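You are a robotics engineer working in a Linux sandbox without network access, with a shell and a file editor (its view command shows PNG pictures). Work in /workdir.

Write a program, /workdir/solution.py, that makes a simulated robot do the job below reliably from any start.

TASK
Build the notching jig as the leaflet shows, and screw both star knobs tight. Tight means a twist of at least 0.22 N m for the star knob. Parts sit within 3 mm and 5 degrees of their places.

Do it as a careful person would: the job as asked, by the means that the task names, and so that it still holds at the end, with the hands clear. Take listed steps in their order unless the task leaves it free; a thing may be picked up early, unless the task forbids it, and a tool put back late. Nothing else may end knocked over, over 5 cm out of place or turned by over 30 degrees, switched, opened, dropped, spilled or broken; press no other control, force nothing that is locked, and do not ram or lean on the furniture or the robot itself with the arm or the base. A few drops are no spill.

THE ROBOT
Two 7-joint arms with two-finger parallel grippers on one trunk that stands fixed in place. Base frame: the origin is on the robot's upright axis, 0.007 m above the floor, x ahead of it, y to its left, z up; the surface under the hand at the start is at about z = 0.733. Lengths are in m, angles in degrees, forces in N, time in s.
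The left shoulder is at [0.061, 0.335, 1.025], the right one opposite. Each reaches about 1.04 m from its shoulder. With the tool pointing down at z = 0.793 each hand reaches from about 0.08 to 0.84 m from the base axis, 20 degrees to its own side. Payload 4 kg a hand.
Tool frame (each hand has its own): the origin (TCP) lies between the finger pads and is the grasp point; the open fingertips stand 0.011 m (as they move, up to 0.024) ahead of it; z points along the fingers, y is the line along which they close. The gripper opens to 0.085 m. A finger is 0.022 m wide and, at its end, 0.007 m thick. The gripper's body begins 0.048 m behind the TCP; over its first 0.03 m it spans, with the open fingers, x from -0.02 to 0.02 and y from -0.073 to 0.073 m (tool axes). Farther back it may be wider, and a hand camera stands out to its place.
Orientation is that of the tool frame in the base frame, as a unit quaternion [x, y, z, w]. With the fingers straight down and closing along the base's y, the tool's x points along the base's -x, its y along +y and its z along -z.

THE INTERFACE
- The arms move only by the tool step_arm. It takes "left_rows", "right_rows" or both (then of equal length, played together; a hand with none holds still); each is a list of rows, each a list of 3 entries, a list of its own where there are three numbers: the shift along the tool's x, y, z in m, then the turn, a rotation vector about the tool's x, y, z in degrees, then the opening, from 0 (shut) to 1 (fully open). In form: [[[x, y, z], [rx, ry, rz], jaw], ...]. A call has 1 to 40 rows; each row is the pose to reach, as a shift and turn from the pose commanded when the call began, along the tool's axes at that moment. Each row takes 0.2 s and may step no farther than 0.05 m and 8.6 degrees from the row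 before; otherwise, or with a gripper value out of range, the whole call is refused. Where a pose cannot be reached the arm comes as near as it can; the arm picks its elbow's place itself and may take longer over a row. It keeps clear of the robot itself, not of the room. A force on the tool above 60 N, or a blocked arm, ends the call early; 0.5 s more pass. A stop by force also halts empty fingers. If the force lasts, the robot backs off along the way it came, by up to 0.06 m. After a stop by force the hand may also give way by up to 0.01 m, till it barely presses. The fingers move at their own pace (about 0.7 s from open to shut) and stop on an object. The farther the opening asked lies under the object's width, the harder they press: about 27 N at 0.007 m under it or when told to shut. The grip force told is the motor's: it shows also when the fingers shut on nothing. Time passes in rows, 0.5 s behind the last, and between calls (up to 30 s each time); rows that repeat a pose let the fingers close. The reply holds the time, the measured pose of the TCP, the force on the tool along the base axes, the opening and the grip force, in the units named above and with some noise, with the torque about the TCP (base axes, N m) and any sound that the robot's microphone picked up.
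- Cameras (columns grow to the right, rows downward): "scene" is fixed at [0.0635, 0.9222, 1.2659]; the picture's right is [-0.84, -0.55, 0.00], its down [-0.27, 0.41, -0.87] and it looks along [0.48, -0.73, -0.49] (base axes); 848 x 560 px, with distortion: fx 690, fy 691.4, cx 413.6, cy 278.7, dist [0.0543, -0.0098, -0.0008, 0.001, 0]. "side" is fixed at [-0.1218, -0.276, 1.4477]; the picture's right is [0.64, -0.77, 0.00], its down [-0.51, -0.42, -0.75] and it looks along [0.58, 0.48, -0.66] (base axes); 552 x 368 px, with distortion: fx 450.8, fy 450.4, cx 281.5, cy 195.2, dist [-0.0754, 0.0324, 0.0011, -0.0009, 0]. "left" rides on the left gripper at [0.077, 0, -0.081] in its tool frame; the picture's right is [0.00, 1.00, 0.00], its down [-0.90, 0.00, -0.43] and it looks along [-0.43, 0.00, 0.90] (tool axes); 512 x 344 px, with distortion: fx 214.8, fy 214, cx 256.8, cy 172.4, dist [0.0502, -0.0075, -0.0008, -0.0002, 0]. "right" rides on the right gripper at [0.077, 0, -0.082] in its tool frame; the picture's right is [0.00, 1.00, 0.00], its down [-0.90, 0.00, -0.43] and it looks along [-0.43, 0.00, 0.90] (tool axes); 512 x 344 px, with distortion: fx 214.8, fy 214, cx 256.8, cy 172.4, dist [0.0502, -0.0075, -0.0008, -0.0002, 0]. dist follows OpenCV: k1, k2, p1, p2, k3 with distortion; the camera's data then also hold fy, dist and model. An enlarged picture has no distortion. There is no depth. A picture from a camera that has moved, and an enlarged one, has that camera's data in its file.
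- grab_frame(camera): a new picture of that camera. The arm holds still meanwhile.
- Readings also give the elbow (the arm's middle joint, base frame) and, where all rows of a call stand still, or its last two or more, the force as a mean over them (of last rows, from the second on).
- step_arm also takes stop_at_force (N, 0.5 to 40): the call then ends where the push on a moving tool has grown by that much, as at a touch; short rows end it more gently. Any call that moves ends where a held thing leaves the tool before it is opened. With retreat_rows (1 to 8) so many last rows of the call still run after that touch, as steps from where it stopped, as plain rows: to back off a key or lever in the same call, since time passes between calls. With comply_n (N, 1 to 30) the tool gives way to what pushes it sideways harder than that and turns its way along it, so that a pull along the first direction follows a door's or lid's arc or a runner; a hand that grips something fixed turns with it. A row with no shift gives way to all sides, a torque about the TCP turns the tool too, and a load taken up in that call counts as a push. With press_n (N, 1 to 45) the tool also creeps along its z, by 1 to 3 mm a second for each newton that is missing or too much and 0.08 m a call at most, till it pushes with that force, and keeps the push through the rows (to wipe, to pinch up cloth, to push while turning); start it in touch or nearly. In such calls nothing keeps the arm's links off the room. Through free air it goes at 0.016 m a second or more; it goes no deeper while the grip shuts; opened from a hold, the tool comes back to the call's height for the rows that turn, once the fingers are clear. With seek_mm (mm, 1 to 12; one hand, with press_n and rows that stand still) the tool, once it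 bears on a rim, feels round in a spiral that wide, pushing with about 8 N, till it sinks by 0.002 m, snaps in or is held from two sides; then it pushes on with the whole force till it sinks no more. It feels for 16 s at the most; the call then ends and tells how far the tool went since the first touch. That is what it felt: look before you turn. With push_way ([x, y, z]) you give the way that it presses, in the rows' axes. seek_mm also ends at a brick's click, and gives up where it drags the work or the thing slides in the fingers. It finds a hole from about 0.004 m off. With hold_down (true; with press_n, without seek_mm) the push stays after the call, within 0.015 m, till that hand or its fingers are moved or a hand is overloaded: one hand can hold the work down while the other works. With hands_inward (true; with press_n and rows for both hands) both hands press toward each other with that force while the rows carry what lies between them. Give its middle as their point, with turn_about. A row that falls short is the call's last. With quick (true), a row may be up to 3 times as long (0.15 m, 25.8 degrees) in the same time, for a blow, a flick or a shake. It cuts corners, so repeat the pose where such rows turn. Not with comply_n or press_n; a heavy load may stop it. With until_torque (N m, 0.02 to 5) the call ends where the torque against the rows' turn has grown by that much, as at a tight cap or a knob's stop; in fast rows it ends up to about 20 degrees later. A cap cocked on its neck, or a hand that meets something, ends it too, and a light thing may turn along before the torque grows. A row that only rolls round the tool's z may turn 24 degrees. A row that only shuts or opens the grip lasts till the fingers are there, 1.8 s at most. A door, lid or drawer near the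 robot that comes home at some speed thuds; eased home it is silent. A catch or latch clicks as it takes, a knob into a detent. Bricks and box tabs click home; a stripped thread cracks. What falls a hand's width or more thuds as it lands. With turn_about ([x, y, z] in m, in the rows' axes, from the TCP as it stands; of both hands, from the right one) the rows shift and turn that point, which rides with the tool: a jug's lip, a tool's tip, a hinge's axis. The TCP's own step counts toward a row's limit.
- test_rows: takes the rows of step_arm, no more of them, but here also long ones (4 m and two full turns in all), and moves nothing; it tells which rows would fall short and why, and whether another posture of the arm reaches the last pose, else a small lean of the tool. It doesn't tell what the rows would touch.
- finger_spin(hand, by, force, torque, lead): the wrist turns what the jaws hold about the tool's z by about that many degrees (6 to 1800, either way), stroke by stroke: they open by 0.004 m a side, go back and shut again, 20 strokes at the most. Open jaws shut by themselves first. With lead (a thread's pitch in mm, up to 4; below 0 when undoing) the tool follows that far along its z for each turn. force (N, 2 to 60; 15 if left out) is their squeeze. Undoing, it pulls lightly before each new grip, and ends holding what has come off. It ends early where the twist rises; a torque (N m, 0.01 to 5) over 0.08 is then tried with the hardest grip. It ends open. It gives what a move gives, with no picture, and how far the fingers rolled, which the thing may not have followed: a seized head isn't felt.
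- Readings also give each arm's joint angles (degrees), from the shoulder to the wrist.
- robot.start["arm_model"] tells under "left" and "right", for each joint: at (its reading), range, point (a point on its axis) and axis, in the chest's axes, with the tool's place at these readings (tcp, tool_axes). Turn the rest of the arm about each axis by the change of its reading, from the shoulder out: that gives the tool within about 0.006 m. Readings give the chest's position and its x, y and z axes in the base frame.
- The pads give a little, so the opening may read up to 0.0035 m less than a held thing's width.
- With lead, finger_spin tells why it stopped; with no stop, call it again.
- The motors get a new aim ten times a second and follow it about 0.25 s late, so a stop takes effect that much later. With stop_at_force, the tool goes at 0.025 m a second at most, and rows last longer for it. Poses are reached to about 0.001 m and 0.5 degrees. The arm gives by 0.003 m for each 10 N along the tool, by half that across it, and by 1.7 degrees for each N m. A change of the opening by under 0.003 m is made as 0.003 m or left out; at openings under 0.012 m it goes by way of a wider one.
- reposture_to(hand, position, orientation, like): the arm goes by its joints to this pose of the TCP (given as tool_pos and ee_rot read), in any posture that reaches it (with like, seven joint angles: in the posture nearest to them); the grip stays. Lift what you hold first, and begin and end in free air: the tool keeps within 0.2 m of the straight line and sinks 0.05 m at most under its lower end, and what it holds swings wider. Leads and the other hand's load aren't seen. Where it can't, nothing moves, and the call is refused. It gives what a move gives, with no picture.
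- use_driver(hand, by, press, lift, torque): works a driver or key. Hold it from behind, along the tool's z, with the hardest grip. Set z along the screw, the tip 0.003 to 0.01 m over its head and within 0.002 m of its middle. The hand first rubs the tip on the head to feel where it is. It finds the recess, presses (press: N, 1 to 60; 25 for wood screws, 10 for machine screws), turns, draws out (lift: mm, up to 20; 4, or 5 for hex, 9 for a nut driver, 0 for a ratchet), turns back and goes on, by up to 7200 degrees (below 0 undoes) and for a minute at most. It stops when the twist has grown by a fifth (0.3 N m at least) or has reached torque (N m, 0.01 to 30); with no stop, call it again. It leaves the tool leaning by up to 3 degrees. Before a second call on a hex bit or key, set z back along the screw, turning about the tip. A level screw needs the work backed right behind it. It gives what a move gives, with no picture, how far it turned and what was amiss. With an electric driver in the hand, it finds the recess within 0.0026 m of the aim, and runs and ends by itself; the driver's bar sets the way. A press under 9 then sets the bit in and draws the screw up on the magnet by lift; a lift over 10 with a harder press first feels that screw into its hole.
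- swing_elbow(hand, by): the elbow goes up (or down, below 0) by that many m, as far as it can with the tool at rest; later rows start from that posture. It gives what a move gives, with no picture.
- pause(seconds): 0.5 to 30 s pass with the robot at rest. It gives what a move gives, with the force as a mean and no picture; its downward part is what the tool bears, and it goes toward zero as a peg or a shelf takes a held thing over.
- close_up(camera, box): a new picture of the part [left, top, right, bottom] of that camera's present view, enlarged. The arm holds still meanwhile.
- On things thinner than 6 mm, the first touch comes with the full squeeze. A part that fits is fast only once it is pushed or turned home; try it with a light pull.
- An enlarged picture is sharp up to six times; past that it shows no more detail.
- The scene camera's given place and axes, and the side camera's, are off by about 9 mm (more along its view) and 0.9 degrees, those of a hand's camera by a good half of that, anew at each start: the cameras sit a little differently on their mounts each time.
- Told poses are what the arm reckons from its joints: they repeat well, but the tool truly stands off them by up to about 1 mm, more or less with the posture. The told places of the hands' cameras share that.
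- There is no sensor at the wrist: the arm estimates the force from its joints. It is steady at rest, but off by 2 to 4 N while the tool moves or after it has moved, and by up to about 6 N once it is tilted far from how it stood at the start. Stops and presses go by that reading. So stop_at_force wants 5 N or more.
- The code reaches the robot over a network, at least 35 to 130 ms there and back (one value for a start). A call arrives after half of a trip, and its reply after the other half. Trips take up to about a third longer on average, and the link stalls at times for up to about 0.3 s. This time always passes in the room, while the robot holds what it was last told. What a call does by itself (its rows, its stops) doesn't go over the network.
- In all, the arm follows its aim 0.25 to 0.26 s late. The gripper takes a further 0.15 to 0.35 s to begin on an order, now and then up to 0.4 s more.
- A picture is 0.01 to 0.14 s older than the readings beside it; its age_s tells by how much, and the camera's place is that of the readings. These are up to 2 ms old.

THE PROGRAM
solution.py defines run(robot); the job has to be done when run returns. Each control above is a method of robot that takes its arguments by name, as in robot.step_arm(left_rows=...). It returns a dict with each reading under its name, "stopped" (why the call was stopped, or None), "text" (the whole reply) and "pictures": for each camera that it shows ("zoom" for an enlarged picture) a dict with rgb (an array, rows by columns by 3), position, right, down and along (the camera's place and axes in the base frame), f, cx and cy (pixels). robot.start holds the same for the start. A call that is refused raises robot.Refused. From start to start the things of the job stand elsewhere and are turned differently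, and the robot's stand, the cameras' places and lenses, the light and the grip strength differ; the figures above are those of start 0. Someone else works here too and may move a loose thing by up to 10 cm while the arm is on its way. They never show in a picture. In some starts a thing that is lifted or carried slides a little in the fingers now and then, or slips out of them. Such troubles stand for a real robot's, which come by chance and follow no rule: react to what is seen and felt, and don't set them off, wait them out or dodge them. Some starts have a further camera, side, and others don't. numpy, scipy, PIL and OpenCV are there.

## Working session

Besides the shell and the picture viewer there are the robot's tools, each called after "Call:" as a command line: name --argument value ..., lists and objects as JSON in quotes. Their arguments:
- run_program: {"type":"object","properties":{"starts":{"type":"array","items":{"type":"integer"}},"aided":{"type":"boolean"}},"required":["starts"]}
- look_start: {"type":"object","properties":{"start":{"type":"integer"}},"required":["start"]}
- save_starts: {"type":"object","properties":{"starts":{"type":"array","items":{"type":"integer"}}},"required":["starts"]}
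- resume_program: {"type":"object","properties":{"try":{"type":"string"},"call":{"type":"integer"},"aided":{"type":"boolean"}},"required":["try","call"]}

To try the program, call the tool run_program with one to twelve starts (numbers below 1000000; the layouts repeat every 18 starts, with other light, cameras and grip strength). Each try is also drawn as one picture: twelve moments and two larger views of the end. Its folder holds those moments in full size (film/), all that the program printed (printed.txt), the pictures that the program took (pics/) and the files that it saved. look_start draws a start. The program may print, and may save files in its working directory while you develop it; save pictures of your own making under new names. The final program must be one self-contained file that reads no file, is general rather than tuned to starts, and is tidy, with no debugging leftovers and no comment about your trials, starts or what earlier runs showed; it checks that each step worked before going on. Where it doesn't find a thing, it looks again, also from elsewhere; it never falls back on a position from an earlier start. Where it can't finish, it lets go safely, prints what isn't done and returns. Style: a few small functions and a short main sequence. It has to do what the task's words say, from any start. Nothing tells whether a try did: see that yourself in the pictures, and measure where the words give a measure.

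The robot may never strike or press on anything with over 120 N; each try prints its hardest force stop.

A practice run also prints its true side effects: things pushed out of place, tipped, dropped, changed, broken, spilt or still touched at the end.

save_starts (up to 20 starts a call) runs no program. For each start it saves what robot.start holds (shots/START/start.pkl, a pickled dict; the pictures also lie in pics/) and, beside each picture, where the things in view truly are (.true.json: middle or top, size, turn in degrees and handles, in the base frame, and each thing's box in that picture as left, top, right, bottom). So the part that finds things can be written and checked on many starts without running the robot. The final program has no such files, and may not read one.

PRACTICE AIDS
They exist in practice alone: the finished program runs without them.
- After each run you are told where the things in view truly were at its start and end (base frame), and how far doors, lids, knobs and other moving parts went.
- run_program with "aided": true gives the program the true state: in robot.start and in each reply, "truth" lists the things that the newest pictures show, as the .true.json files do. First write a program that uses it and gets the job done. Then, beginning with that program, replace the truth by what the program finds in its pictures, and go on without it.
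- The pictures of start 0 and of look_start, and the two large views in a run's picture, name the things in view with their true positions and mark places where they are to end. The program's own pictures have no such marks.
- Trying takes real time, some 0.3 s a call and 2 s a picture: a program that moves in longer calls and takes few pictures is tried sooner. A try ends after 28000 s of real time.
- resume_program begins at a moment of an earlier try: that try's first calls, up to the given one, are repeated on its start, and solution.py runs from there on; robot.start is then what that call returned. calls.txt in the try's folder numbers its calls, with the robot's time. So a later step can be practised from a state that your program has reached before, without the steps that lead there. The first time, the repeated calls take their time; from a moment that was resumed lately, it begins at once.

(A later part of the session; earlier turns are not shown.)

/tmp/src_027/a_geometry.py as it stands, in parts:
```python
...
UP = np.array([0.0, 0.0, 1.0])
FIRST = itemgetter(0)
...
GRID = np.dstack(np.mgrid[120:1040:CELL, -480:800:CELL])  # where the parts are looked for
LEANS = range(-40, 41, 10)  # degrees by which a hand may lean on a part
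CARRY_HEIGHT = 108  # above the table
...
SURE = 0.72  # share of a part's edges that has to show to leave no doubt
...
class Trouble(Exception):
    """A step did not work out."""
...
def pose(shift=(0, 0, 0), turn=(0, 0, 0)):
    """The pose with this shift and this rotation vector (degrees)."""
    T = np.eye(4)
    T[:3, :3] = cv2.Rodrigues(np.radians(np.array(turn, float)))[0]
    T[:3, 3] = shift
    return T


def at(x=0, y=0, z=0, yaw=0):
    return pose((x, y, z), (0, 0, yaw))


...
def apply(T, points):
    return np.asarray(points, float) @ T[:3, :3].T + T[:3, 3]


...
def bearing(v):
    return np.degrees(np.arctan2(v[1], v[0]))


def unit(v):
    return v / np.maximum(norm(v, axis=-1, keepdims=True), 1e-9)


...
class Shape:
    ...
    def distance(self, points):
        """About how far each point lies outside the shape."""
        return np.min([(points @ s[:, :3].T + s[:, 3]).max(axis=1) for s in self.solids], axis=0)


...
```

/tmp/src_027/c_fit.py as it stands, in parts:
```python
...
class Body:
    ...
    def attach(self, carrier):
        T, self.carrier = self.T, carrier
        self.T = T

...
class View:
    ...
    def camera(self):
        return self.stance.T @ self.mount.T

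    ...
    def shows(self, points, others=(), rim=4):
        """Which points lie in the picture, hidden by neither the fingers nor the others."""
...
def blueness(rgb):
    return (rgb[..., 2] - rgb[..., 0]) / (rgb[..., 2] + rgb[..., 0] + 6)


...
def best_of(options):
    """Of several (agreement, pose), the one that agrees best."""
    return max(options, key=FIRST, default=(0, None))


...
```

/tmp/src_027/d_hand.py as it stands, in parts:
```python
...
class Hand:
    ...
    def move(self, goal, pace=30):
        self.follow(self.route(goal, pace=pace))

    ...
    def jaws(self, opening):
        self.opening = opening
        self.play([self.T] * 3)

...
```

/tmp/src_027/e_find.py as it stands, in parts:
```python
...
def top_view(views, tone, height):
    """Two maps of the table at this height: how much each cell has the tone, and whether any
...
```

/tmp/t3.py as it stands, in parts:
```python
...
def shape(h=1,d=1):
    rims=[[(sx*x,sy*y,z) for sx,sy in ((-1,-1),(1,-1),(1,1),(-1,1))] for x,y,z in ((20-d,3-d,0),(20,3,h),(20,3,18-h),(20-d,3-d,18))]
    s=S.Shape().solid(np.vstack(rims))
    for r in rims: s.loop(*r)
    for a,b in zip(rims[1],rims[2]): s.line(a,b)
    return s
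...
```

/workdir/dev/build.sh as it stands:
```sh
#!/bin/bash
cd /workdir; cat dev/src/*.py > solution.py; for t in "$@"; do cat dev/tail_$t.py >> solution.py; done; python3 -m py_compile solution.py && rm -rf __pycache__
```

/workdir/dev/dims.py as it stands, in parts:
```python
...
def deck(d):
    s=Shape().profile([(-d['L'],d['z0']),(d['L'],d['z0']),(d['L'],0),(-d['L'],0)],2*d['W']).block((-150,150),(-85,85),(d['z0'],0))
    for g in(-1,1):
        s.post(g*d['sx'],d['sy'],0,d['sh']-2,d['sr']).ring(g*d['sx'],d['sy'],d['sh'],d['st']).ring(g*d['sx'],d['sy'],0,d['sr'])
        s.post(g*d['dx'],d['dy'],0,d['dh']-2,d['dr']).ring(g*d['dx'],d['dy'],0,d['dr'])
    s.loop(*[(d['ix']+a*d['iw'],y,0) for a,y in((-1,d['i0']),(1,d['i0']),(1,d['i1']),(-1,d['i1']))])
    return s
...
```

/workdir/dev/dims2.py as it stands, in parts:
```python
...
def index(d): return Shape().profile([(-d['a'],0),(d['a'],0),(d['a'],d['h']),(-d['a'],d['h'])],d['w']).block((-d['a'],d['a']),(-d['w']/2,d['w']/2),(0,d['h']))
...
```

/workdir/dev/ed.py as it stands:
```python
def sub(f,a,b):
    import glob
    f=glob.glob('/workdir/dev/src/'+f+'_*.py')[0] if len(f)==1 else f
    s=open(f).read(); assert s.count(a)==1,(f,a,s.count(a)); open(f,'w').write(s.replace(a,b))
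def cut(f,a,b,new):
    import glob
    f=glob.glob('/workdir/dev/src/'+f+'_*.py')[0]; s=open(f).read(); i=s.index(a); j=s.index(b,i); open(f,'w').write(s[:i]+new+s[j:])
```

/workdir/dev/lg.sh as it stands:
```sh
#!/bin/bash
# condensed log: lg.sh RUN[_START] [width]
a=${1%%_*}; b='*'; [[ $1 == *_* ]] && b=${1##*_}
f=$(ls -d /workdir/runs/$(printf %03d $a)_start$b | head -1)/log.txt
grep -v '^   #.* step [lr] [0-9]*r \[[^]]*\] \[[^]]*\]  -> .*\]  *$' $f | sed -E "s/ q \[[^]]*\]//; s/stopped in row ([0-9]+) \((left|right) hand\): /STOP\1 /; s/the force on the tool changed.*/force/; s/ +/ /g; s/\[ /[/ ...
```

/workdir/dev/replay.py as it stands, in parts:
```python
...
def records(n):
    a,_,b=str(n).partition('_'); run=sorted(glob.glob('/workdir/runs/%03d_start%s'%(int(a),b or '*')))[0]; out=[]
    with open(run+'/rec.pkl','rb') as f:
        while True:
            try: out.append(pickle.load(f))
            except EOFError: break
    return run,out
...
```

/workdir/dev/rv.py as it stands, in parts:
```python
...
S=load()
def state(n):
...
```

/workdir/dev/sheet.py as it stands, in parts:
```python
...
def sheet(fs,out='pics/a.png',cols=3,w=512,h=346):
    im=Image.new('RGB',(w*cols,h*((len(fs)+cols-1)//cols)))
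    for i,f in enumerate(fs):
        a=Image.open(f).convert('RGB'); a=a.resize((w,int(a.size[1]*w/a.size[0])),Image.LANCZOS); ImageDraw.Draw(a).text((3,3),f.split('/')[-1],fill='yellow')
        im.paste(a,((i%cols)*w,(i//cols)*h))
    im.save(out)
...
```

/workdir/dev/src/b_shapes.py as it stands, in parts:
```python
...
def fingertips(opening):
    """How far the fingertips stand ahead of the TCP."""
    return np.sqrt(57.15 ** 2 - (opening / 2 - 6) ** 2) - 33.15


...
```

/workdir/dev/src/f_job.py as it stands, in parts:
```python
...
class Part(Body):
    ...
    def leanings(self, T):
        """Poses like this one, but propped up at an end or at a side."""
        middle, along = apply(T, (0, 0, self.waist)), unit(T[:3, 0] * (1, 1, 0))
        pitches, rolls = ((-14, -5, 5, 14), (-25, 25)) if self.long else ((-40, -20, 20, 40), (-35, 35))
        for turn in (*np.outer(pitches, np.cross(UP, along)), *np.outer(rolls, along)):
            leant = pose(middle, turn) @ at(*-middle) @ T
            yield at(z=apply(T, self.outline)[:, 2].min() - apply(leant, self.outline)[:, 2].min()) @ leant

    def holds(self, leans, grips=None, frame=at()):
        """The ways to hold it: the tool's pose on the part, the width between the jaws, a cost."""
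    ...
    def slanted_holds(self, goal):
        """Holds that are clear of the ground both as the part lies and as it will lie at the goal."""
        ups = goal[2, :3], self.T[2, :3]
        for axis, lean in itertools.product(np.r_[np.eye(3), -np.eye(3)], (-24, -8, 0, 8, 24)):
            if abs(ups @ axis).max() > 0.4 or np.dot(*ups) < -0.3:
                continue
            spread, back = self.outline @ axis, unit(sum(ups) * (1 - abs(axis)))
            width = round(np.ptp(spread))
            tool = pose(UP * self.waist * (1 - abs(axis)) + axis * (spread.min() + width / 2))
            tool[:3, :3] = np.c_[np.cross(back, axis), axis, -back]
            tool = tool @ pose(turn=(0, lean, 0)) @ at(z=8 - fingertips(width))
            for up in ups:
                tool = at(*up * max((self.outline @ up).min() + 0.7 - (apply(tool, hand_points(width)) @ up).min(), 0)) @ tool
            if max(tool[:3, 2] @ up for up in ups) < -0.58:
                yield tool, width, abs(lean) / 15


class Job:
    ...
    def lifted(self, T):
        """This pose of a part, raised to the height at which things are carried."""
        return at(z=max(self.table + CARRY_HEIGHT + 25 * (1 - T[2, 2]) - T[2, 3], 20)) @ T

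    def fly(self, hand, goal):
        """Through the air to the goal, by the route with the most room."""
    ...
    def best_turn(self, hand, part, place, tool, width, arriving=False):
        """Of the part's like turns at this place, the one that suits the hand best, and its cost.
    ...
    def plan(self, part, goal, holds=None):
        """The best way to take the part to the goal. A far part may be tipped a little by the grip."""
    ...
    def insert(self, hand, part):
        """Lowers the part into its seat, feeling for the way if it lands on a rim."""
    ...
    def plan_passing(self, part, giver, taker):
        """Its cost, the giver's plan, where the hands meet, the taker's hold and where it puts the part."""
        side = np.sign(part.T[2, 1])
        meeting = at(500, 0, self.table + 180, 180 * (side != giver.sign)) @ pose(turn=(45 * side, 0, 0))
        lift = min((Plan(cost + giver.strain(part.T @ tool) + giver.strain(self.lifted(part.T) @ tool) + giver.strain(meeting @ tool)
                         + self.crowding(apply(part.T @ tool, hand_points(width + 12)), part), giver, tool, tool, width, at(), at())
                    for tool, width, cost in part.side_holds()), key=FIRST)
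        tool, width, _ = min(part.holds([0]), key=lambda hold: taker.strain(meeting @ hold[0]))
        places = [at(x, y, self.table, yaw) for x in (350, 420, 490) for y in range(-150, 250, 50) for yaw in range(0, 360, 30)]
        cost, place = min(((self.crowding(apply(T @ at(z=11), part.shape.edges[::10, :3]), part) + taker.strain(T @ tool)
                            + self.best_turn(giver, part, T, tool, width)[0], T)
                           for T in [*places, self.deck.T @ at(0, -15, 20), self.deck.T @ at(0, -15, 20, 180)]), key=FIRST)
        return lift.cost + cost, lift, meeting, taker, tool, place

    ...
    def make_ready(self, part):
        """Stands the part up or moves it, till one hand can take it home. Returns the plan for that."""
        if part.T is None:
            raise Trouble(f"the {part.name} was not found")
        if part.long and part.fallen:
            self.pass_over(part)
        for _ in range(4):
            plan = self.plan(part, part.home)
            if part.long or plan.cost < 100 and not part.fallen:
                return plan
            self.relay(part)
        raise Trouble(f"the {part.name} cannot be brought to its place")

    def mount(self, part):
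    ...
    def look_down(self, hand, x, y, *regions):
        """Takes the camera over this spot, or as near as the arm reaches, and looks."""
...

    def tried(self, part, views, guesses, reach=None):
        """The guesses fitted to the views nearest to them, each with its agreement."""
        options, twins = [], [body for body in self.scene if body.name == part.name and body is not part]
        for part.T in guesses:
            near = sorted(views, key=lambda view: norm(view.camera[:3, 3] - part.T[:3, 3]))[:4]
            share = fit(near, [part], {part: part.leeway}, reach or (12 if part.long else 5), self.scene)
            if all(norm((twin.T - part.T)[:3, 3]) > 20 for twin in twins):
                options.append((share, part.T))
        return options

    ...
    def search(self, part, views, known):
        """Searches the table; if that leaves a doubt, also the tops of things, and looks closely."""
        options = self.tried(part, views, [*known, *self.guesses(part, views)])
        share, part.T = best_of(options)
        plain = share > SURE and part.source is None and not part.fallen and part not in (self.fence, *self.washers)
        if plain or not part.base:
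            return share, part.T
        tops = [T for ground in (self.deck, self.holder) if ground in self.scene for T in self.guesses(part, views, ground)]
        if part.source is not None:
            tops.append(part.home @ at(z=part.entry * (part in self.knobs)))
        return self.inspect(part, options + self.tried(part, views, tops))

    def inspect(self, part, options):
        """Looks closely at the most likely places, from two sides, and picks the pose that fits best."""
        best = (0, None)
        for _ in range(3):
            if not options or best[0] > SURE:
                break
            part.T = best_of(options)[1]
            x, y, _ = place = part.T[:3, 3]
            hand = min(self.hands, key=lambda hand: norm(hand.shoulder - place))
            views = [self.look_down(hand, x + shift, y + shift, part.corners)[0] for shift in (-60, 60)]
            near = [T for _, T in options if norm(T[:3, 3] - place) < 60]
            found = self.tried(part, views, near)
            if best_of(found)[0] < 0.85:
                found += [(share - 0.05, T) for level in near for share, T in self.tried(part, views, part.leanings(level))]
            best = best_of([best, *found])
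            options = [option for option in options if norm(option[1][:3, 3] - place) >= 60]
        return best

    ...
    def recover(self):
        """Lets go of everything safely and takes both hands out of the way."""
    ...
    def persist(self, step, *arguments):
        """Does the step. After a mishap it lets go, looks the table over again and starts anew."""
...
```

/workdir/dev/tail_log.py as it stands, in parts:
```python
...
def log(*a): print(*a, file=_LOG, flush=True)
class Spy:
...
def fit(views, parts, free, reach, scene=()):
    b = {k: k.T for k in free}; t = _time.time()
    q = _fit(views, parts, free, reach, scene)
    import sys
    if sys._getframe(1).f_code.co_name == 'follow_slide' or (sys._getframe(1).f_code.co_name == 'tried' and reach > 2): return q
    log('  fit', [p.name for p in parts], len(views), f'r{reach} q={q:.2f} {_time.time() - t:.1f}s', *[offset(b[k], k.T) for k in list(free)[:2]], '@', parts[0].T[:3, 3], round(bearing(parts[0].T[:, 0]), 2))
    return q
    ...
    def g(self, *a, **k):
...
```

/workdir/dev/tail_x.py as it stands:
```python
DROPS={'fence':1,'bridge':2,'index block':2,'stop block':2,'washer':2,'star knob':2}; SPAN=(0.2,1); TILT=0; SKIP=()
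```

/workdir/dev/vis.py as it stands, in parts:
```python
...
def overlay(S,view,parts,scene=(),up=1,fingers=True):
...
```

```bash
cd /workdir && for d in runs/02[1-4]_*; do f=$d/log.txt; n=$(grep -c "slipped" $f); if [ $n -gt 0 ]; then echo "== $d"; grep -B4 "TROUBLE.*slipped" $f | grep '^   #\|TROUBLE' | sed -E "s/ F \[.* w / w /; s/ q \[[^]]*\]//; s/ +/ /g" | cut -c1-150; fi; done
```

```text
== runs/023_start14
 #59 t=146.2 step l 13r [ -0.4 0.03 -108.67] [-0. -0. -0.] -> [316.4 -88.2 875.5] w 6.0 27.4 
 #60 t=147.5 step l 9r [-159.47 -126.97 0.13] [ 0.1 0.2 -14.3] -> [404.4 -32.7 874.7] w 0.0 22.7 stopped in row 4 (left hand): the held thing left the
TROUBLE the index block slipped out of the fingers 60
== runs/024_start23
 #516 t=997.0 step l 16r [-0. 0. 42.66] [-0. -0. -0.] {'stop_at_force': 8} -> [618.7 526.8 767.5] w 29.5 0.2 
 #517 t=998.6 step l 3r [-0. 0. 0.] [-0. -0. -0.] -> [618.6 526.8 767.5] w 18.0 32.2 
 #519 t=1000.8 step l 13r [ -0.23 0.02 -108.07] [ 0. -0. -0.] -> [618.4 526.7 829.5] w 0.0 25.4 stopped in row 9 (left hand): the held thing left the 
TROUBLE the bridge slipped out of the fingers 519
== runs/024_start25
 #164 t=387.7 step l 13r [ 0.5 0.49 -107.39] [-0. -0. -0.] -> [434.9 363.7 893.1] w 20.0 36.0 
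 #165 t=388.8 step l 16r [-44.11 92.79 0.62] [ -0.1 -0.5 110. ] -> [431.1 348.2 893.2] w 0.0 29.6 stopped in row 3 (left hand): the held thing left th
TROUBLE the fence slipped out of the fingers 165
 #601 t=1225.4 step l 13r [ -18.83 0.02 -106.61] [-0. 0. -0.] -> [384.8 526.9 874. ] w 17.6 36.5 
 #602 t=1226.5 step l 13r [-94.72 289.56 18.72] [ 5.3 0.3 28.8] -> [388. 442.3 872.7] w 0.0 28.5 stopped in row 4 (left hand): the held thing left the
TROUBLE the bridge slipped out of the fingers 602
== runs/024_start26
 #489 t=955.7 step l 13r [ -0.09 -0.24 -108.16] [-0. -0. 0.] -> [502.9 452.5 886.1] w 18.0 38.8 
 #490 t=957.5 step l 14r [ -3.16 334.73 -0.41] [ -0.3 -0.2 -16.9] -> [463.4 281.9 885.1] w 0.0 31.1 stopped in row 7 (left hand): the held thing left 
TROUBLE the bridge slipped out of the fingers 490
 #535 t=1041.8 step l 3r [0. 0. 0.] [ 0. -0. 0.] -> [475.1 332.5 778.2] w 18.0 39.3 
 #537 t=1044.9 step l 13r [ 0.53 0.4 -108.46] [-0. 0. -0.] -> [475.3 332.2 887.3] w 0.0 30.2 stopped in row 13 (left hand): the held thing left the to
TROUBLE the bridge slipped out of the fingers 537
```

View /workdir/runs/027_start26/film.png

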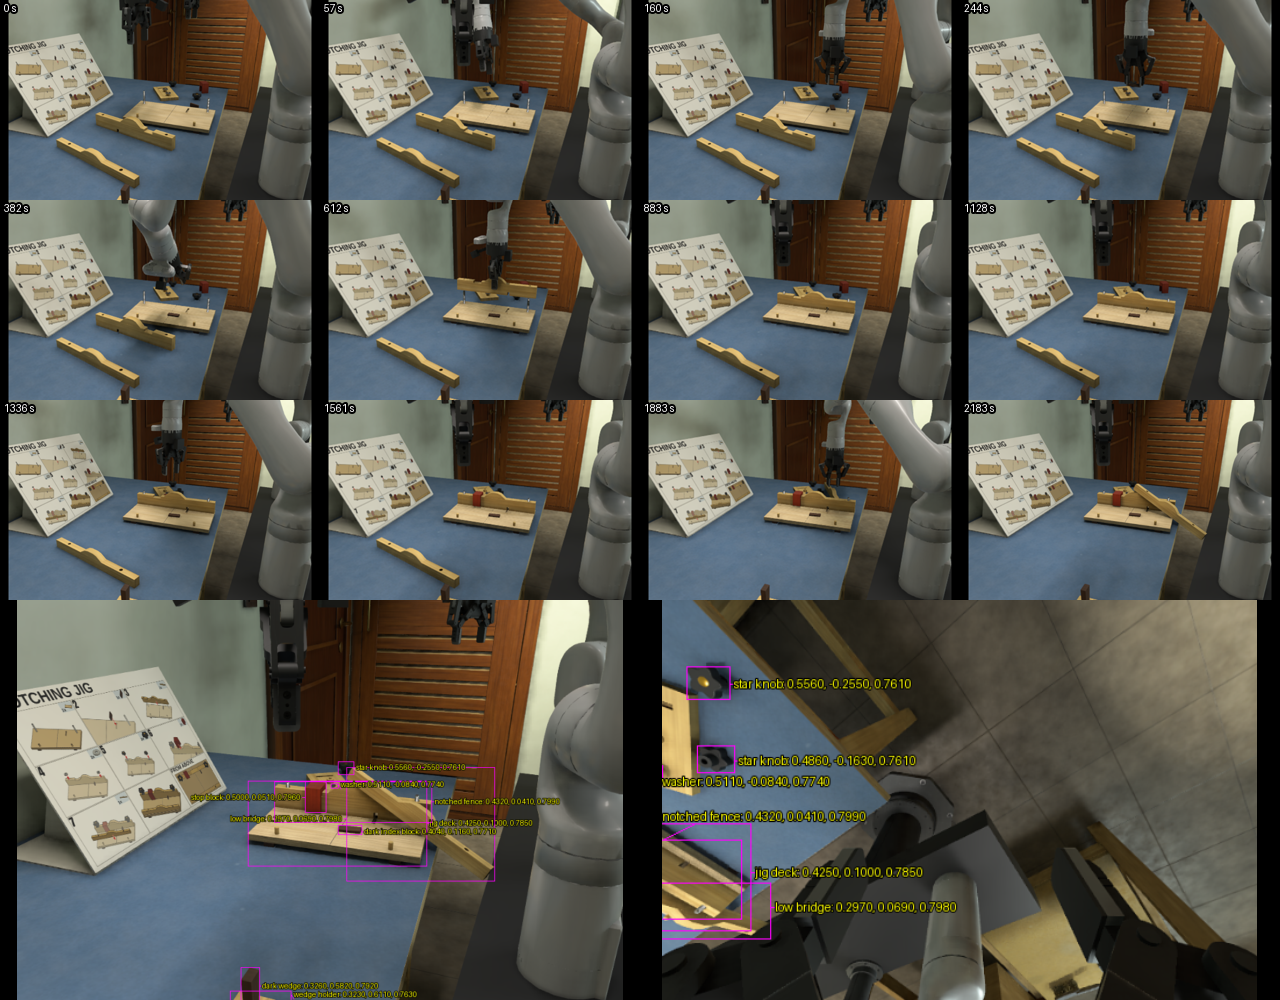

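```bash
cd /workdir && tail -n 12 runs/027_start26/log.txt | cut -c1-220; tail -n 5 runs/027_start26/printed.txt | cut -c1-300; python3 - <<'E'
import sys; sys.path.insert(0,'dev')
from replay import *
run,recs=records('27_26')
for t in recs[0][2]['truth']: print(t['name'],t['centre'],t.get('size'),t['yaw'])
E
```

```text
  tried star knob 6 0.21[352.  28. 764.][ 0.74 -0.12  0.66] 0.14[357.  26. 766.][0.33 0.   0.94]
  tried star knob 6 0.41[352.  39. 780.][ 0.75 -0.64  0.19] 0.31[345.  40. 785.][ 0.98 -0.07  0.19]
  tried star knob 6 0.28[353.  11. 768.][ 0.57 -0.45  0.69] 0.22[363.  15. 782.][ 0.93 -0.05  0.37]
  tried star knob 6 0.13[352.  53. 779.][1.   0.   0.01] 0.09[361.  55. 772.][0.53 0.69 0.5 ]
  tried star knob 6 0.29[397.  17. 779.][0.96 0.01 0.29] 0.24[396.  22. 773.][0.69 0.01 0.73]
  tried star knob 6 0.33[348.  35. 776.][ 0.79  0.6  -0.14] 0.30[348.  35. 776.][ 0.81 -0.57 -0.13]
  tried star knob 6 0.24[358.  10. 780.][ 0.82 -0.57  0.06] 0.24[358.  13. 780.][0.93 0.03 0.36]
  tried washer 5 0.97[512. -85. 773.][ 0. -0.  1.] 0.97[512. -85. 773.][ 0. -0.  1.]
MOUNT ['bridge'] call 924
TROUBLE the bridge was not found 924
RECOVER [] call 924
   #925 t=2182.6 repo l   -> [ 330.3  499.9 1060.4] F [0.0, -0.9, -0.5] Tz 0.19 w 85.2 0.0 q [-26, 2, 7, 102, 0, 76, 2]  
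@ 742 Trouble: DROP bridge
SLID bridge 13; @ 828 Trouble: DROP bridge
@ 879 Trouble: the bridge was not found
@ 924 Trouble: the bridge was not found
FAILED bridge
jig deck [0.425, 0.105, 0.785] [0.3, 0.17, 0.073] -174.0
low bridge [0.502, 0.452, 0.767] [0.3, 0.018, 0.038] -12.0
dark index block [0.375, -0.027, 0.757] [0.006, 0.04, 0.018] 69.0
notched fence [0.485, 0.278, 0.779] [0.3, 0.02, 0.062] -9.0
stop block [0.393, -0.237, 0.772] [0.041, 0.03, 0.048] 125.0
washer [0.511, -0.084, 0.774] [0.024, 0.024, 0.003] -53.0
washer [0.544, -0.127, 0.774] [0.024, 0.024, 0.003] -53.0
star knob [0.393, -0.126, 0.761] [0.037, 0.038, 0.025] 143.0
star knob [0.556, -0.255, 0.761] [0.037, 0.038, 0.025] -62.0
washer holder [0.543, -0.126, 0.763] [0.16, 0.08, 0.029] -53.0
leaflet [0.828, 0.201, 0.881] [0.42, 0.193, 0.265] -85.0
```

```bash
cd /workdir && python3 - <<'E'
import re,glob
for f in sorted(glob.glob('runs/02[3-7]_*/log.txt')):
    cur=None; res=[]
    for l in open(f):
        if l.startswith(('PRESENT','SET_DOWN')): cur=[l.split('call')[0].strip()[:40],[]]; res.append(cur)
        elif l[0].isupper(): cur=None
        elif cur and l.startswith('   #'):
            m=re.search(r'-> \[\s*(-?[\d.]+)\s+(-?[\d.]+)',l); cur[1].append(float(m[1]))
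    print(f[5:16],[(n.split("'")[-2],[round(v) for v in x]) for n,x in res if x and min(x)<x[-1]-60 and min(x)<330])
E
dev/lg.sh 27_26 150 | sed -n '835,850p'; grep -A12 "PICK \['bridge'\] call 81" runs/027_start26/log.txt | cut -c1-140
```

```text
023_start10 []
023_start12 []
023_start14 []
023_start16 []
024_start18 []
024_start19 []
024_start20 []
024_start21 []
024_start22 []
024_start23 []
024_start24 []
024_start25 []
024_start26 []
024_start27 []
024_start29 []
024_start31 []
025_start25 []
025_start26 []
026_start18 []
026_start22 []
026_start26 []
027_start18 []
027_start26 []
 SLID bridge [0.21 -13.14 -0.29 0.49 -0.02 -7.13]
 fit [bridge] 1 r6 q=0.88 [-1.61 0.24 0.78 -0.16 0.16 -0.31] @ [499.03 -8.92 918.02] -5.1
SET_DOWN [right] call 804
 held bridge 0.85
 SLID bridge [-0. -0. -1. 0. -0. 0.]
 #809 t=1860.3 step r 12r [0.08 0.02 30.06] [0. 0. -0.] {stop_at_force: 8} -> [419.4 -149.7 779.6] F [0.0, 0.7, 5.0] Tz 0.45 w 18.0 38.5 
PLAN [bridge] call 812
 plan 0.45 left [-0. 0. -30.92 0. 0. 0.] 0.0
PICK [bridge] call 812
 #814 t=1873.2 repo r -> [329.8 -500.2 1060.] F [0.2, 2.3, 0.4] Tz 0.19 w 28.1 0.0 
 fit [bridge] 1 r4 q=0.88 [-0.56 -0.87 -0.01 -0. 0. -0.16] @ [421.03 -150.05 747.21] 119.84
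 fit [bridge] 1 r2 q=0.86 [0.25 -0.16 -0.01 -0. 0. -0.01] @ [421.05 -149.75 747.2] 119.84
 #822 t=1887.5 step l 16r [0.13 0.22 42.67] [0. -0. 0.] {stop_at_force: 8} -> [420.5 -149.5 778.5] F [1.0, 0.4, 0.5] Tz 0.03 w 30.4 0.1 
 fit [bridge] 1 r2 q=0.79 [-0. 0.08 -0. -0. -0. 0.12] @ [420.98 -149.79 747.2] 119.74
 TRUTH low bridge [0.295, 0.075, 0.797] yaw 162.0 tilt 24 [0.722, 0.873]
TROUBLE DROP bridge 828
PICK ['bridge'] call 812
   #813 t=1871.0 step r 16r [ 258.48  252.27 -181.89] [ -0.1   0.3 -30.1]  -> [ 329.8 -500.3 1060.2] F [0.0, 2.5, 0.0] Tz 0.24 w 28.1 0.1 q 
   #814 t=1873.2 repo r   -> [ 329.8 -500.2 1060. ] F [0.2, 2.3, 0.4] Tz 0.19 w 28.1 0.0 q [-18, 2, 15, 102, -1, 76, 3]  
   #815 t=1877.2 step l 16r [-172.03  422.58  121.23] [ 0.1 -0.  62.5]  -> [392.3  47.3 937.7] F [-0.1, 0.0, -0.9] Tz 0.04 w 30.4 0.0 q [21,
   #816 t=1879.6 step l 9r [129.41 152.08  52.76] [ 0.  -0.  27.4]  -> [ 418.9 -150.3  885.5] F [-0.2, -0.7, 0.3] Tz 0.07 w 30.4 0.0 q [40, 
  fit ['bridge'] 1 r4 q=0.88 0.0s [-0.56 -0.87 -0.01 -0.    0.   -0.16] @ [ 421.03 -150.05  747.21] 119.84
   #818 t=1881.3 step l 5r [ 0.51 -1.69 64.23] [-0.3 -0.3  0.2]  -> [ 421.  -149.2  821.8] F [0.1, -0.4, 0.4] Tz 0.23 w 30.4 0.1 q [40, 55, 
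  fit ['bridge'] 1 r2 q=0.86 0.0s [ 0.25 -0.16 -0.01 -0.    0.   -0.01] @ [ 421.05 -149.75  747.2 ] 119.84
   #820 t=1882.5 step l 3r [0.34 0.27 0.7 ] [ 0.2  0.1 -0.3]  -> [ 421.3 -150.3  820.9] F [0.8, 0.1, 0.8] Tz 0.25 w 30.4 0.1 q [40, 55, -28,
   #821 t=1883.7 step l 3r [-0.6  -0.05 -0.3 ] [0.2 0.1 0.3]  -> [ 420.9 -149.6  820.8] F [1.3, -0.5, 0.9] Tz 0.22 w 30.4 0.0 q [40, 55, -28
   #822 t=1887.5 step l 16r [ 0.13  0.22 42.67] [ 0. -0.  0.] {'stop_at_force': 8} -> [ 420.5 -149.5  778.5] F [1.0, 0.4, 0.5] Tz 0.03 w 30.
   #823 t=1889.1 step l 3r [ 0.  0. -0.] [ 0. -0.  0.]  -> [ 420.5 -149.6  778.7] F [1.2, 0.4, 0.7] Tz 0.08 w 18.0 39.0 q [40, 58, -27, 70, 
  fit ['bridge'] 1 r2 q=0.79 0.0s [-0.    0.08 -0.   -0.   -0.    0.12] @ [ 420.98 -149.79  747.2 ] 119.74
```

```bash
cd /workdir && cat > /tmp/t4.py <<'E'
import sys; sys.path.insert(0,'/workdir/dev')
from rv import *
job,recs,view=state('27_26')
vs=[view(i) for i in range(833,851) if recs[i][0]=='close_up']
ims=[]
for v in (vs[2],vs[3],vs[6],vs[7]):
    ims.append(v.rgb.clip(0,255).astype(np.uint8))
    b=S.blueness(v.rgb); ims.append(cv2.applyColorMap((np.clip((-b-0.05)/0.4,0,1)*255).astype(np.uint8),cv2.COLORMAP_JET)[...,::-1])
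vis.sheet(ims,cols=2)
E
time python3 /tmp/t4.py 2>&1 | tail -12
```

```text
real	1m2.540s
user	0m59.536s
sys	0m3.616s
```

View /workdir/pics/a.png

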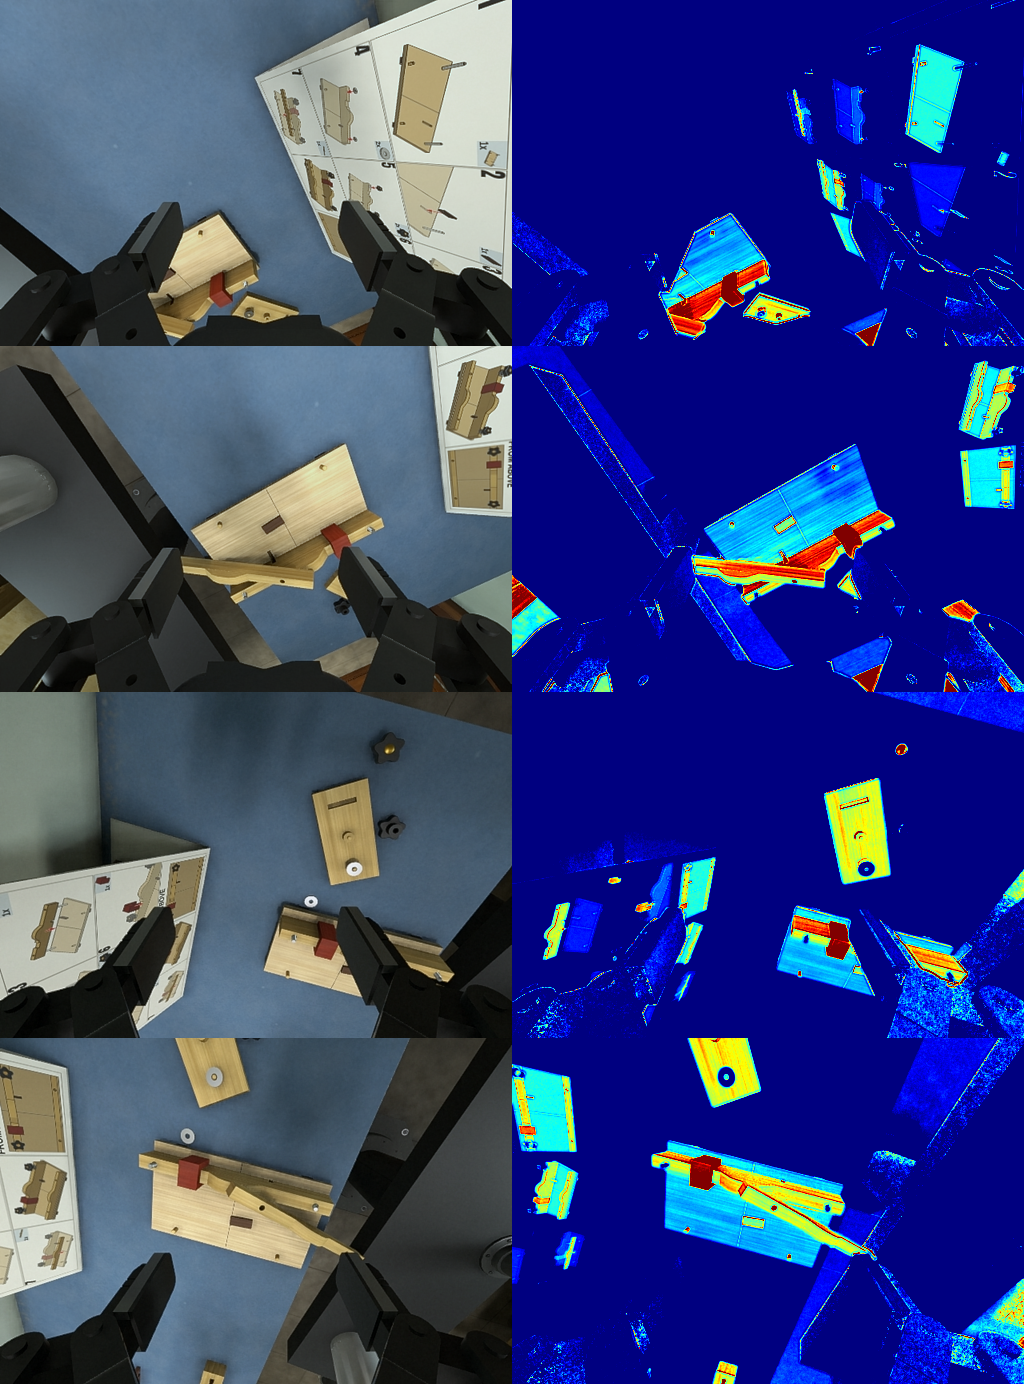

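```bash
cd /workdir && cat runs/02[1-4]_*/printed.txt | grep -o "SLID [a-z ]* [0-9]*" | sort | uniq -c | sort -k3,3 -k4n | awk '{printf "%s; ", $0}' | sed -E 's/ +/ /g'; echo; grep -c "left the" runs/0*/log.txt | grep -v ":0" | tr '\n' ' '; for f in $(grep -l "left the" runs/0[01]*/log.txt runs/02[0-2]*/log.txt); do grep -B12 "left the" $f | grep "^[A-Z]\|left the" | tail -2 | sed -E "s/ F \[.* w / w /; s/ q \[[^]]*\]//; s/ +/ /g" | cut -c1-130; done
```

```text
 8 SLID bridge ; 16 SLID fence ; 13 SLID star knob ; 7 SLID stop block ; 6 SLID washer ; 
runs/021_start1/log.txt:2 runs/022_start14/log.txt:2 runs/022_start15/log.txt:2 runs/022_start7/log.txt:2 runs/022_start8/log.txt:4 runs/023_start14/log.txt:1 runs/024_start23/log.txt:1 runs/024_start25/log.txt:2 runs/024_start26/log.txt:2 runs/025_start25/log.txt:1 runs/025_start26/log.txt:1 runs/027_start18/log.txt:1  #476 t=885.5 step l 13r [ 0.17 -0.15 -107.86] [0. 0. 0.] -> [501.1 367.9 826.7] w 0.0 33.2 stopped in row 8 (left hand): the held
TROUBLE the left hand's move ended early (stopped in row 8 (left hand): the held thing left the tool; the commanded pose is now th
 #47 t=90.9 step l 9r [-159.82 -127.79 0.99] [ -0.2 0.1 -14.2] -> [423.4 -20.6 874.5] w 0.0 23.2 stopped in row 5 (left hand): the
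TROUBLE the left hand's move ended early (stopped in row 5 (left hand): the held thing left the tool; the commanded pose is now th
 #521 t=1012.5 step l 16r [-121.96 355.25 21.69] [16.5 0.2 92.3] -> [437.4 424.8 883.5] w 0.0 22.2 stopped in row 5 (left hand): t
TROUBLE the left hand's move ended early (stopped in row 5 (left hand): the held thing left the tool; the commanded pose is now th
 #472 t=887.1 step l 13r [ -18.77 -0.07 -105.95] [-0. 0. 0.] -> [384.7 526.9 872.3] w 0.0 35.5 stopped in row 13 (left hand): the 
TROUBLE the left hand's move ended early (stopped in row 13 (left hand): the held thing left the tool; the commanded pose is now t
 #514 t=952.0 step l 13r [ -0.17 -0.04 -107.85] [ 0. -0. -0.] -> [501.7 452. 874.9] w 0.0 30.4 stopped in row 11 (left hand): the 
TROUBLE the left hand's move ended early (stopped in row 11 (left hand): the held thing left the tool; the commanded pose is now t
```

```bash
cd /workdir && python3 - <<'E'
import sys; sys.path.insert(0,'dev')
from ed import *
open('dev/src/e_find.py','a').write('''def likely_bars(points, half):
    """Poses along the two bars of about this half length that hold the most of these points."""
    points = np.random.default_rng(0).permutation(points)[:2000]
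    for _ in range(2):
        if len(points) < 20:
            return
        ways = unit(points - np.roll(points, 1, axis=0))
        near = norm(np.cross(points - points[:, None], ways[:, None]), axis=2) < 18
        near &= cdist(points, points) < 1.6 * half
        members = near[near.sum(axis=1).argmax()]
        bar, points = points[members], points[~members]
        way = np.linalg.eigh(np.cov(bar.T))[1][:, -1]
        T = at(*bar.mean(axis=0), bearing(way)) @ pose(turn=(0, -np.degrees(np.arcsin(way[2])), 0))
        first, last = np.percentile(apply(inv(T), bar)[:, 0], (1, 99))
        yield from (T @ at(first + half), T @ at(last - half))


''')
sub('f','''    def tried(self, part, views, guesses, reach=None):''','''    def slants(self, part, views):
        """Poses for a long part that lies aslant on other things, by where its colour hangs in the air."""
        heights = self.table + np.arange(5, 125, 8)
        points = np.vstack([np.insert(GRID[top_view(views, part.tone, z)[0] > 0.8], 2, z, axis=1) for z in heights])
        for body in set(self.scene) - {part}:
            points = points[body.shape.distance(apply(inv(body.T), points)) > (2 if body is self.deck else 10)]
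        points = points[self.deck.shape.distance(apply(inv(self.deck.T), points)) < 250]
        for T, yaw, roll in itertools.product(likely_bars(points, 150), range(0, part.period, 180), range(-90, 91, 45)):
            yield T @ at(yaw=yaw) @ pose(turn=(roll, 0, 0)) @ at(z=-part.waist)

    def tried(self, part, views, guesses, reach=None):''')
E
cat > /tmp/t5.py <<'E'
import sys; sys.path.insert(0,'/workdir/dev')
from rv import *
job,recs,view=state('27_26')
job.deck.T=S.at(425.1,104.9,job.table,-174.26)
for p in (job.fence,job.stop): p.T=p.home; p.attach(p.base)
job.index.T=None; job.washers[0].T=job.washers[1].T=job.knobs[0].T=job.knobs[1].T=None
ims=[]
for rng in (range(833,851),range(880,898)):
    vs=[view(i) for i in rng if recs[i][0]=='close_up'][:8]; print(len(vs))
    S.fit(vs,[job.deck],{job.deck:job.deck.leeway},6); p=job.bridge; p.T=None
    t=time.time(); g=list(job.slants(p,vs)); print(time.time()-t)
    for T in g[2::5]: print(T[:3,3],T[:3,0])
    o=job.tried(p,vs,g); print(time.time()-t)
    for q,T in sorted(o,key=S.FIRST,reverse=True)[:5]: print(round(q,2),T[:3,3],T[2,:3])
    p.T=S.best_of(o)[1]
    ims+=[vis.overlay(S,v,[p],job.scene,fingers=False) for v in (vs[3],vs[7],vs[2])]
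vis.sheet(ims)
E
time python3 /tmp/t5.py 2>&1 | tail -32
```

```text
8
3.2768988609313965
[344.34  61.76 797.19] [-0.89  0.26 -0.37]
[337.76  63.7  794.49] [-0.89  0.26 -0.37]
[483.45 -80.07 801.28] [-0.67  0.71  0.22]
[482.85 -79.44 801.48] [-0.67  0.71  0.22]
5.637277603149414
0.52 [339.73  75.49 807.33] [-0.39 -0.92 -0.  ]
0.5 [340.36  75.28 807.56] [-0.39 -0.92  0.  ]
0.49 [332.33  52.77 806.89] [-0.39  0.92  0.02]
0.48 [332.23  52.79 806.85] [-0.39  0.92  0.02]
0.46 [345.07  66.14 797.39] [-0.38 -0.44  0.82]
8
2.906450033187866
[334.36  58.27 796.54] [-0.85  0.35 -0.4 ]
[338.55  56.56 798.51] [-0.85  0.35 -0.4 ]
[476.12 -78.12 812.34] [-0.73  0.65  0.19]
[457.82 -61.8  817.12] [-0.73  0.65  0.19]
5.519020080566406
0.35 [476.86 -76.94 804.75] [ 0.26 -0.04  0.96]
0.34 [336.74  64.21 791.34] [-0.41 -0.61  0.68]
0.33 [470.07 -86.02 815.48] [ 0.28  0.96 -0.05]
0.33 [340.65  63.42 792.35] [-0.41 -0.62  0.67]
0.32 [480.09 -67.32 817.72] [ 0.24 -0.97 -0.1 ]
real	0m12.291s
user	0m12.357s
sys	0m1.055s
```

View /workdir/pics/a.png

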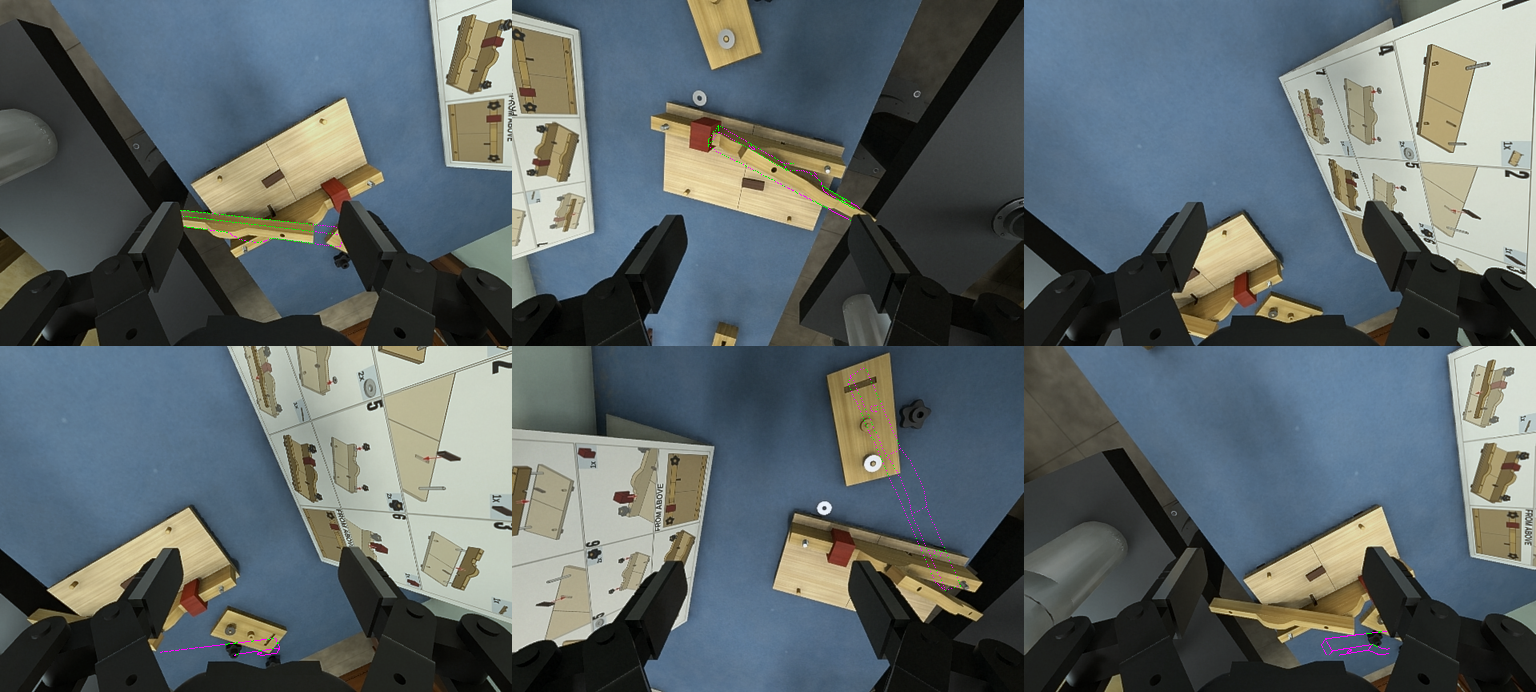

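```bash
cd /workdir && python3 - <<'E'
import sys; sys.path.insert(0,'dev')
from ed import *
s=open('dev/src/e_find.py').read(); s=s[:s.index('def likely_bars')]
open('dev/src/e_find.py','w').write(s+'''def likely_bars(points):
    """The middles and directions, as poses, of the two bars that hold the most of these points."""
    points = np.random.default_rng(0).permutation(points)[:2000]
    for _ in range(2):
        if len(points) > 20:
            ways = unit(points - np.roll(points, 1, axis=0))
            near = (norm(np.cross(points - points[:, None], ways[:, None]), axis=2) < 25) & (cdist(points, points) < 240)
            members = near[near.sum(axis=1).argmax()]
            bar, points = points[members], points[~members]
            way = np.linalg.svd(bar - bar.mean(axis=0))[2][0]
            yield at(*bar.mean(axis=0), bearing(way)) @ pose(turn=(0, -np.degrees(np.arcsin(way[2])), 0))


''')
cut('f','    def slants(','    def tried(','''    def slants(self, part, views):
        """Poses for a long part that lies aslant on the jig, by where its colour hangs in the air."""
        points = np.vstack([np.insert(GRID[top_view(views, part.tone, z)[0] > 0.8], 2, z, axis=1)
                            for z in self.table + np.arange(5, 125, 8)])
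        points = points[norm(points - self.deck.T[:3, 3], axis=1) < 450]
        eyes, others = [view.camera[:3, 3] for view in views], set(self.scene) - {part, self.deck}
        clear = np.sum([view.shows(eye + 1.5 * (points - eye), others) for view, eye in zip(views, eyes)], axis=0)
        for T, yaw, x, roll in itertools.product(likely_bars(points[clear > 0]), range(0, part.period, 180),
                                                 range(-80, 81, 20), range(-90, 91, 45)):
            yield T @ at(x, yaw=yaw) @ pose(turn=(roll, 0, 0)) @ at(z=-part.waist)

''')
E
sed -i 's/g\[2::5\]/g[22::45]/' /tmp/t5.py; time python3 /tmp/t5.py 2>&1 | tail -32
```

```text
8
3.746304988861084
[331.3   61.29 791.72] [-0.9   0.28 -0.34]
[377.83  44.1  762.81] [ 0.97 -0.03  0.23]
13.592588901519775
0.88 [303.79  74.82 778.64] [-0.39 -0.15  0.91]
0.88 [303.82  74.8  778.66] [-0.39 -0.15  0.91]
0.67 [302.3   86.92 791.04] [-0.39 -0.92 -0.02]
0.66 [302.43  86.89 791.08] [-0.39 -0.92 -0.02]
0.63 [295.46  64.2  790.8 ] [-0.39  0.92  0.02]
8
3.557050943374634
[350.09  47.66 799.11] [ 0.86 -0.35  0.38]
[401.55 -30.63 813.47] [ 0.81 -0.58 -0.14]
15.361471176147461
0.46 [293.25  69.12 769.87] [0.34 0.15 0.93]
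0.43 [299.46  78.82 774.21] [0.38 0.65 0.66]
0.41 [292.19  81.62 774.87] [ 0.38  0.92 -0.06]
0.37 [387.26  39.56 814.58] [0.41 0.6  0.68]
0.36 [283.76  59.98 774.55] [ 0.38 -0.93 -0.01]
real	0m30.191s
user	0m31.529s
sys	0m1.085s
```

```bash
cd /workdir && python3 - <<'E'
import sys; sys.path.insert(0,'dev')
from ed import *
sub('f','''            if max(tool[:3, 2] @ up for up in ups) < -0.58:
''','''            pads = list(itertools.product((-9, 0, 9), (2 - width / 2, width / 2 - 2), [fingertips(width) - 2]))
            if max(tool[:3, 2] @ up for up in ups) < -0.58 and self.shape.distance(apply(tool, pads)).min() < 0:
''')
sub('f','''        pitches, rolls = ((-14, -5, 5, 14), (-25, 25)) if self.long else ((-40, -20, 20, 40), (-35, 35))
        for turn in (*np.outer(pitches, np.cross(UP, along)), *np.outer(rolls, along)):
''','''        for turn in (*np.outer((-40, -20, 20, 40), np.cross(UP, along)), -35 * along, 35 * along):
''')
sub('f','''        if part.source is not None:
            tops.append(part.home @ at(z=part.entry * (part in self.knobs)))
        return self.inspect(part, options + self.tried(part, views, tops))
''','''        if part.source is not None:
            tops.append(part.home @ at(z=part.entry * (part in self.knobs)))
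        best = self.inspect(part, options + self.tried(part, views, tops))
        if best[0] > SURE or part.source is None or not part.long:
            return best
        x, y, _ = self.deck.T[:3, 3]
        views = views + [self.look_down(hand, x + shift, y - 40 * hand.sign, None)[0] for hand in self.hands for shift in (-140, 140)]
        return best_of([best, self.inspect(part, self.tried(part, views, self.slants(part, views)))])
''')
sub('f','''            near = [T for _, T in options if norm(T[:3, 3] - place) < 60]
            found = self.tried(part, views, near)
            if best_of(found)[0] < 0.85:
                found += [(share - 0.05, T) for level in near for share, T in self.tried(part, views, part.leanings(level))]
''','''            near = [T for _, T in sorted(options, key=FIRST) if norm(T[:3, 3] - place) < 60][-8:]
            found = self.tried(part, views, near)
            if best_of(found)[0] < 0.8 and not part.long:
                found += [(share - 0.1, T) for level in near for share, T in self.tried(part, views, part.leanings(level))]
''')
sub('f','''                            + self.best_turn(giver, part, T, tool, width)[0], T)''','''                            + self.best_turn(giver, part, T, tool, width)[0] + norm((T - part.home)[:3, 3]) / 200, T)''')
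sub('f','''        return at(z=max(self.table + CARRY_HEIGHT + 25 * (1 - T[2, 2]) - T[2, 3], 20)) @ T
''','''        return at(z=max(self.table + CARRY_HEIGHT + 25 * (1 - T[2, 2]) + min(150 * abs(T[2, 0]), 60) - T[2, 3], 20)) @ T
''')
sub('f','''            plan = self.plan(part, part.home)
            if part.long or plan.cost < 100 and not part.fallen:
                return plan
''','''            plan = self.plan(part, part.home)
            if plan.cost < 100 and not part.fallen:
                return plan
            if part.long:
                return self.plan(part, part.home, [hold for x in (-45, 45, 70) for hold in part.holds(LEANS, frame=at(x))])
''')
E
cat > dev/tail_drop.py <<'E'

# ======== development tail: practise recovery by opening the jaws on the way (run aided: truth is only logged)
def _truth(robot, name):
    for t in robot.grab_frame(camera='scene').get('truth', []):
        if name.split()[0] in t['name'] and 'holder' not in t['name']: log('  TRUTH', t['name'], t['centre'], 'yaw', t['yaw'], 'tilt', t['tilt'], t['foot_top_z'])
def run(robot):
    robot = Spy(robot); job = Job(robot); job.recover()
    rng = np.random.default_rng(int(robot.start['pictures']['left']['rgb'].sum()) + SEED)
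    present = Job.present; todo = dict(DROPS)
    def dropping(self, hand, part):
        if todo.get(part.name):
            todo[part.name] -= 1
            route = hand.route(self.lifted(part.base.T @ at(y=-0.7 * part.seat[1, 3] * part.long) @ part.seat) @ inv(part.local))
            part.way = getattr(part, 'way', None) or [T @ part.local for T in route]
            spot = part.way[int(rng.uniform(*SPAN) * (len(part.way) - 0.01))]
            self.fly(hand, min((spot @ turn @ inv(part.local) for turn in (at(), at(yaw=180))), key=hand.strain))
            if TILT: hand.move(hand.T @ pose(turn=(rng.uniform(-TILT, TILT), 0, 0)))
            hand.load = None; part.carrier = part.local = None; hand.jaws(min(hand.width + 12, 85)); _truth(robot, part.name)
            raise Trouble('DROP')
        present(self, hand, part)
    Job.present = dropping
    for part in job.steps:
        if part.name in SKIP or part in (job.washers[1], job.knobs[1]): continue
        try: job.persist(job.mount, part); print('OK', part.name)
        except Trouble as e: print('FAILED', part.name)
ATTEMPTS = 7
E
echo "DROPS={'index block':4,'bridge':4}; SPAN=(0.3,0.9); TILT=10; SEED=0; SKIP=('washer','star knob','stop block')" > dev/tail_x.py; dev/build.sh log drop x
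```

```text
(no output)
```

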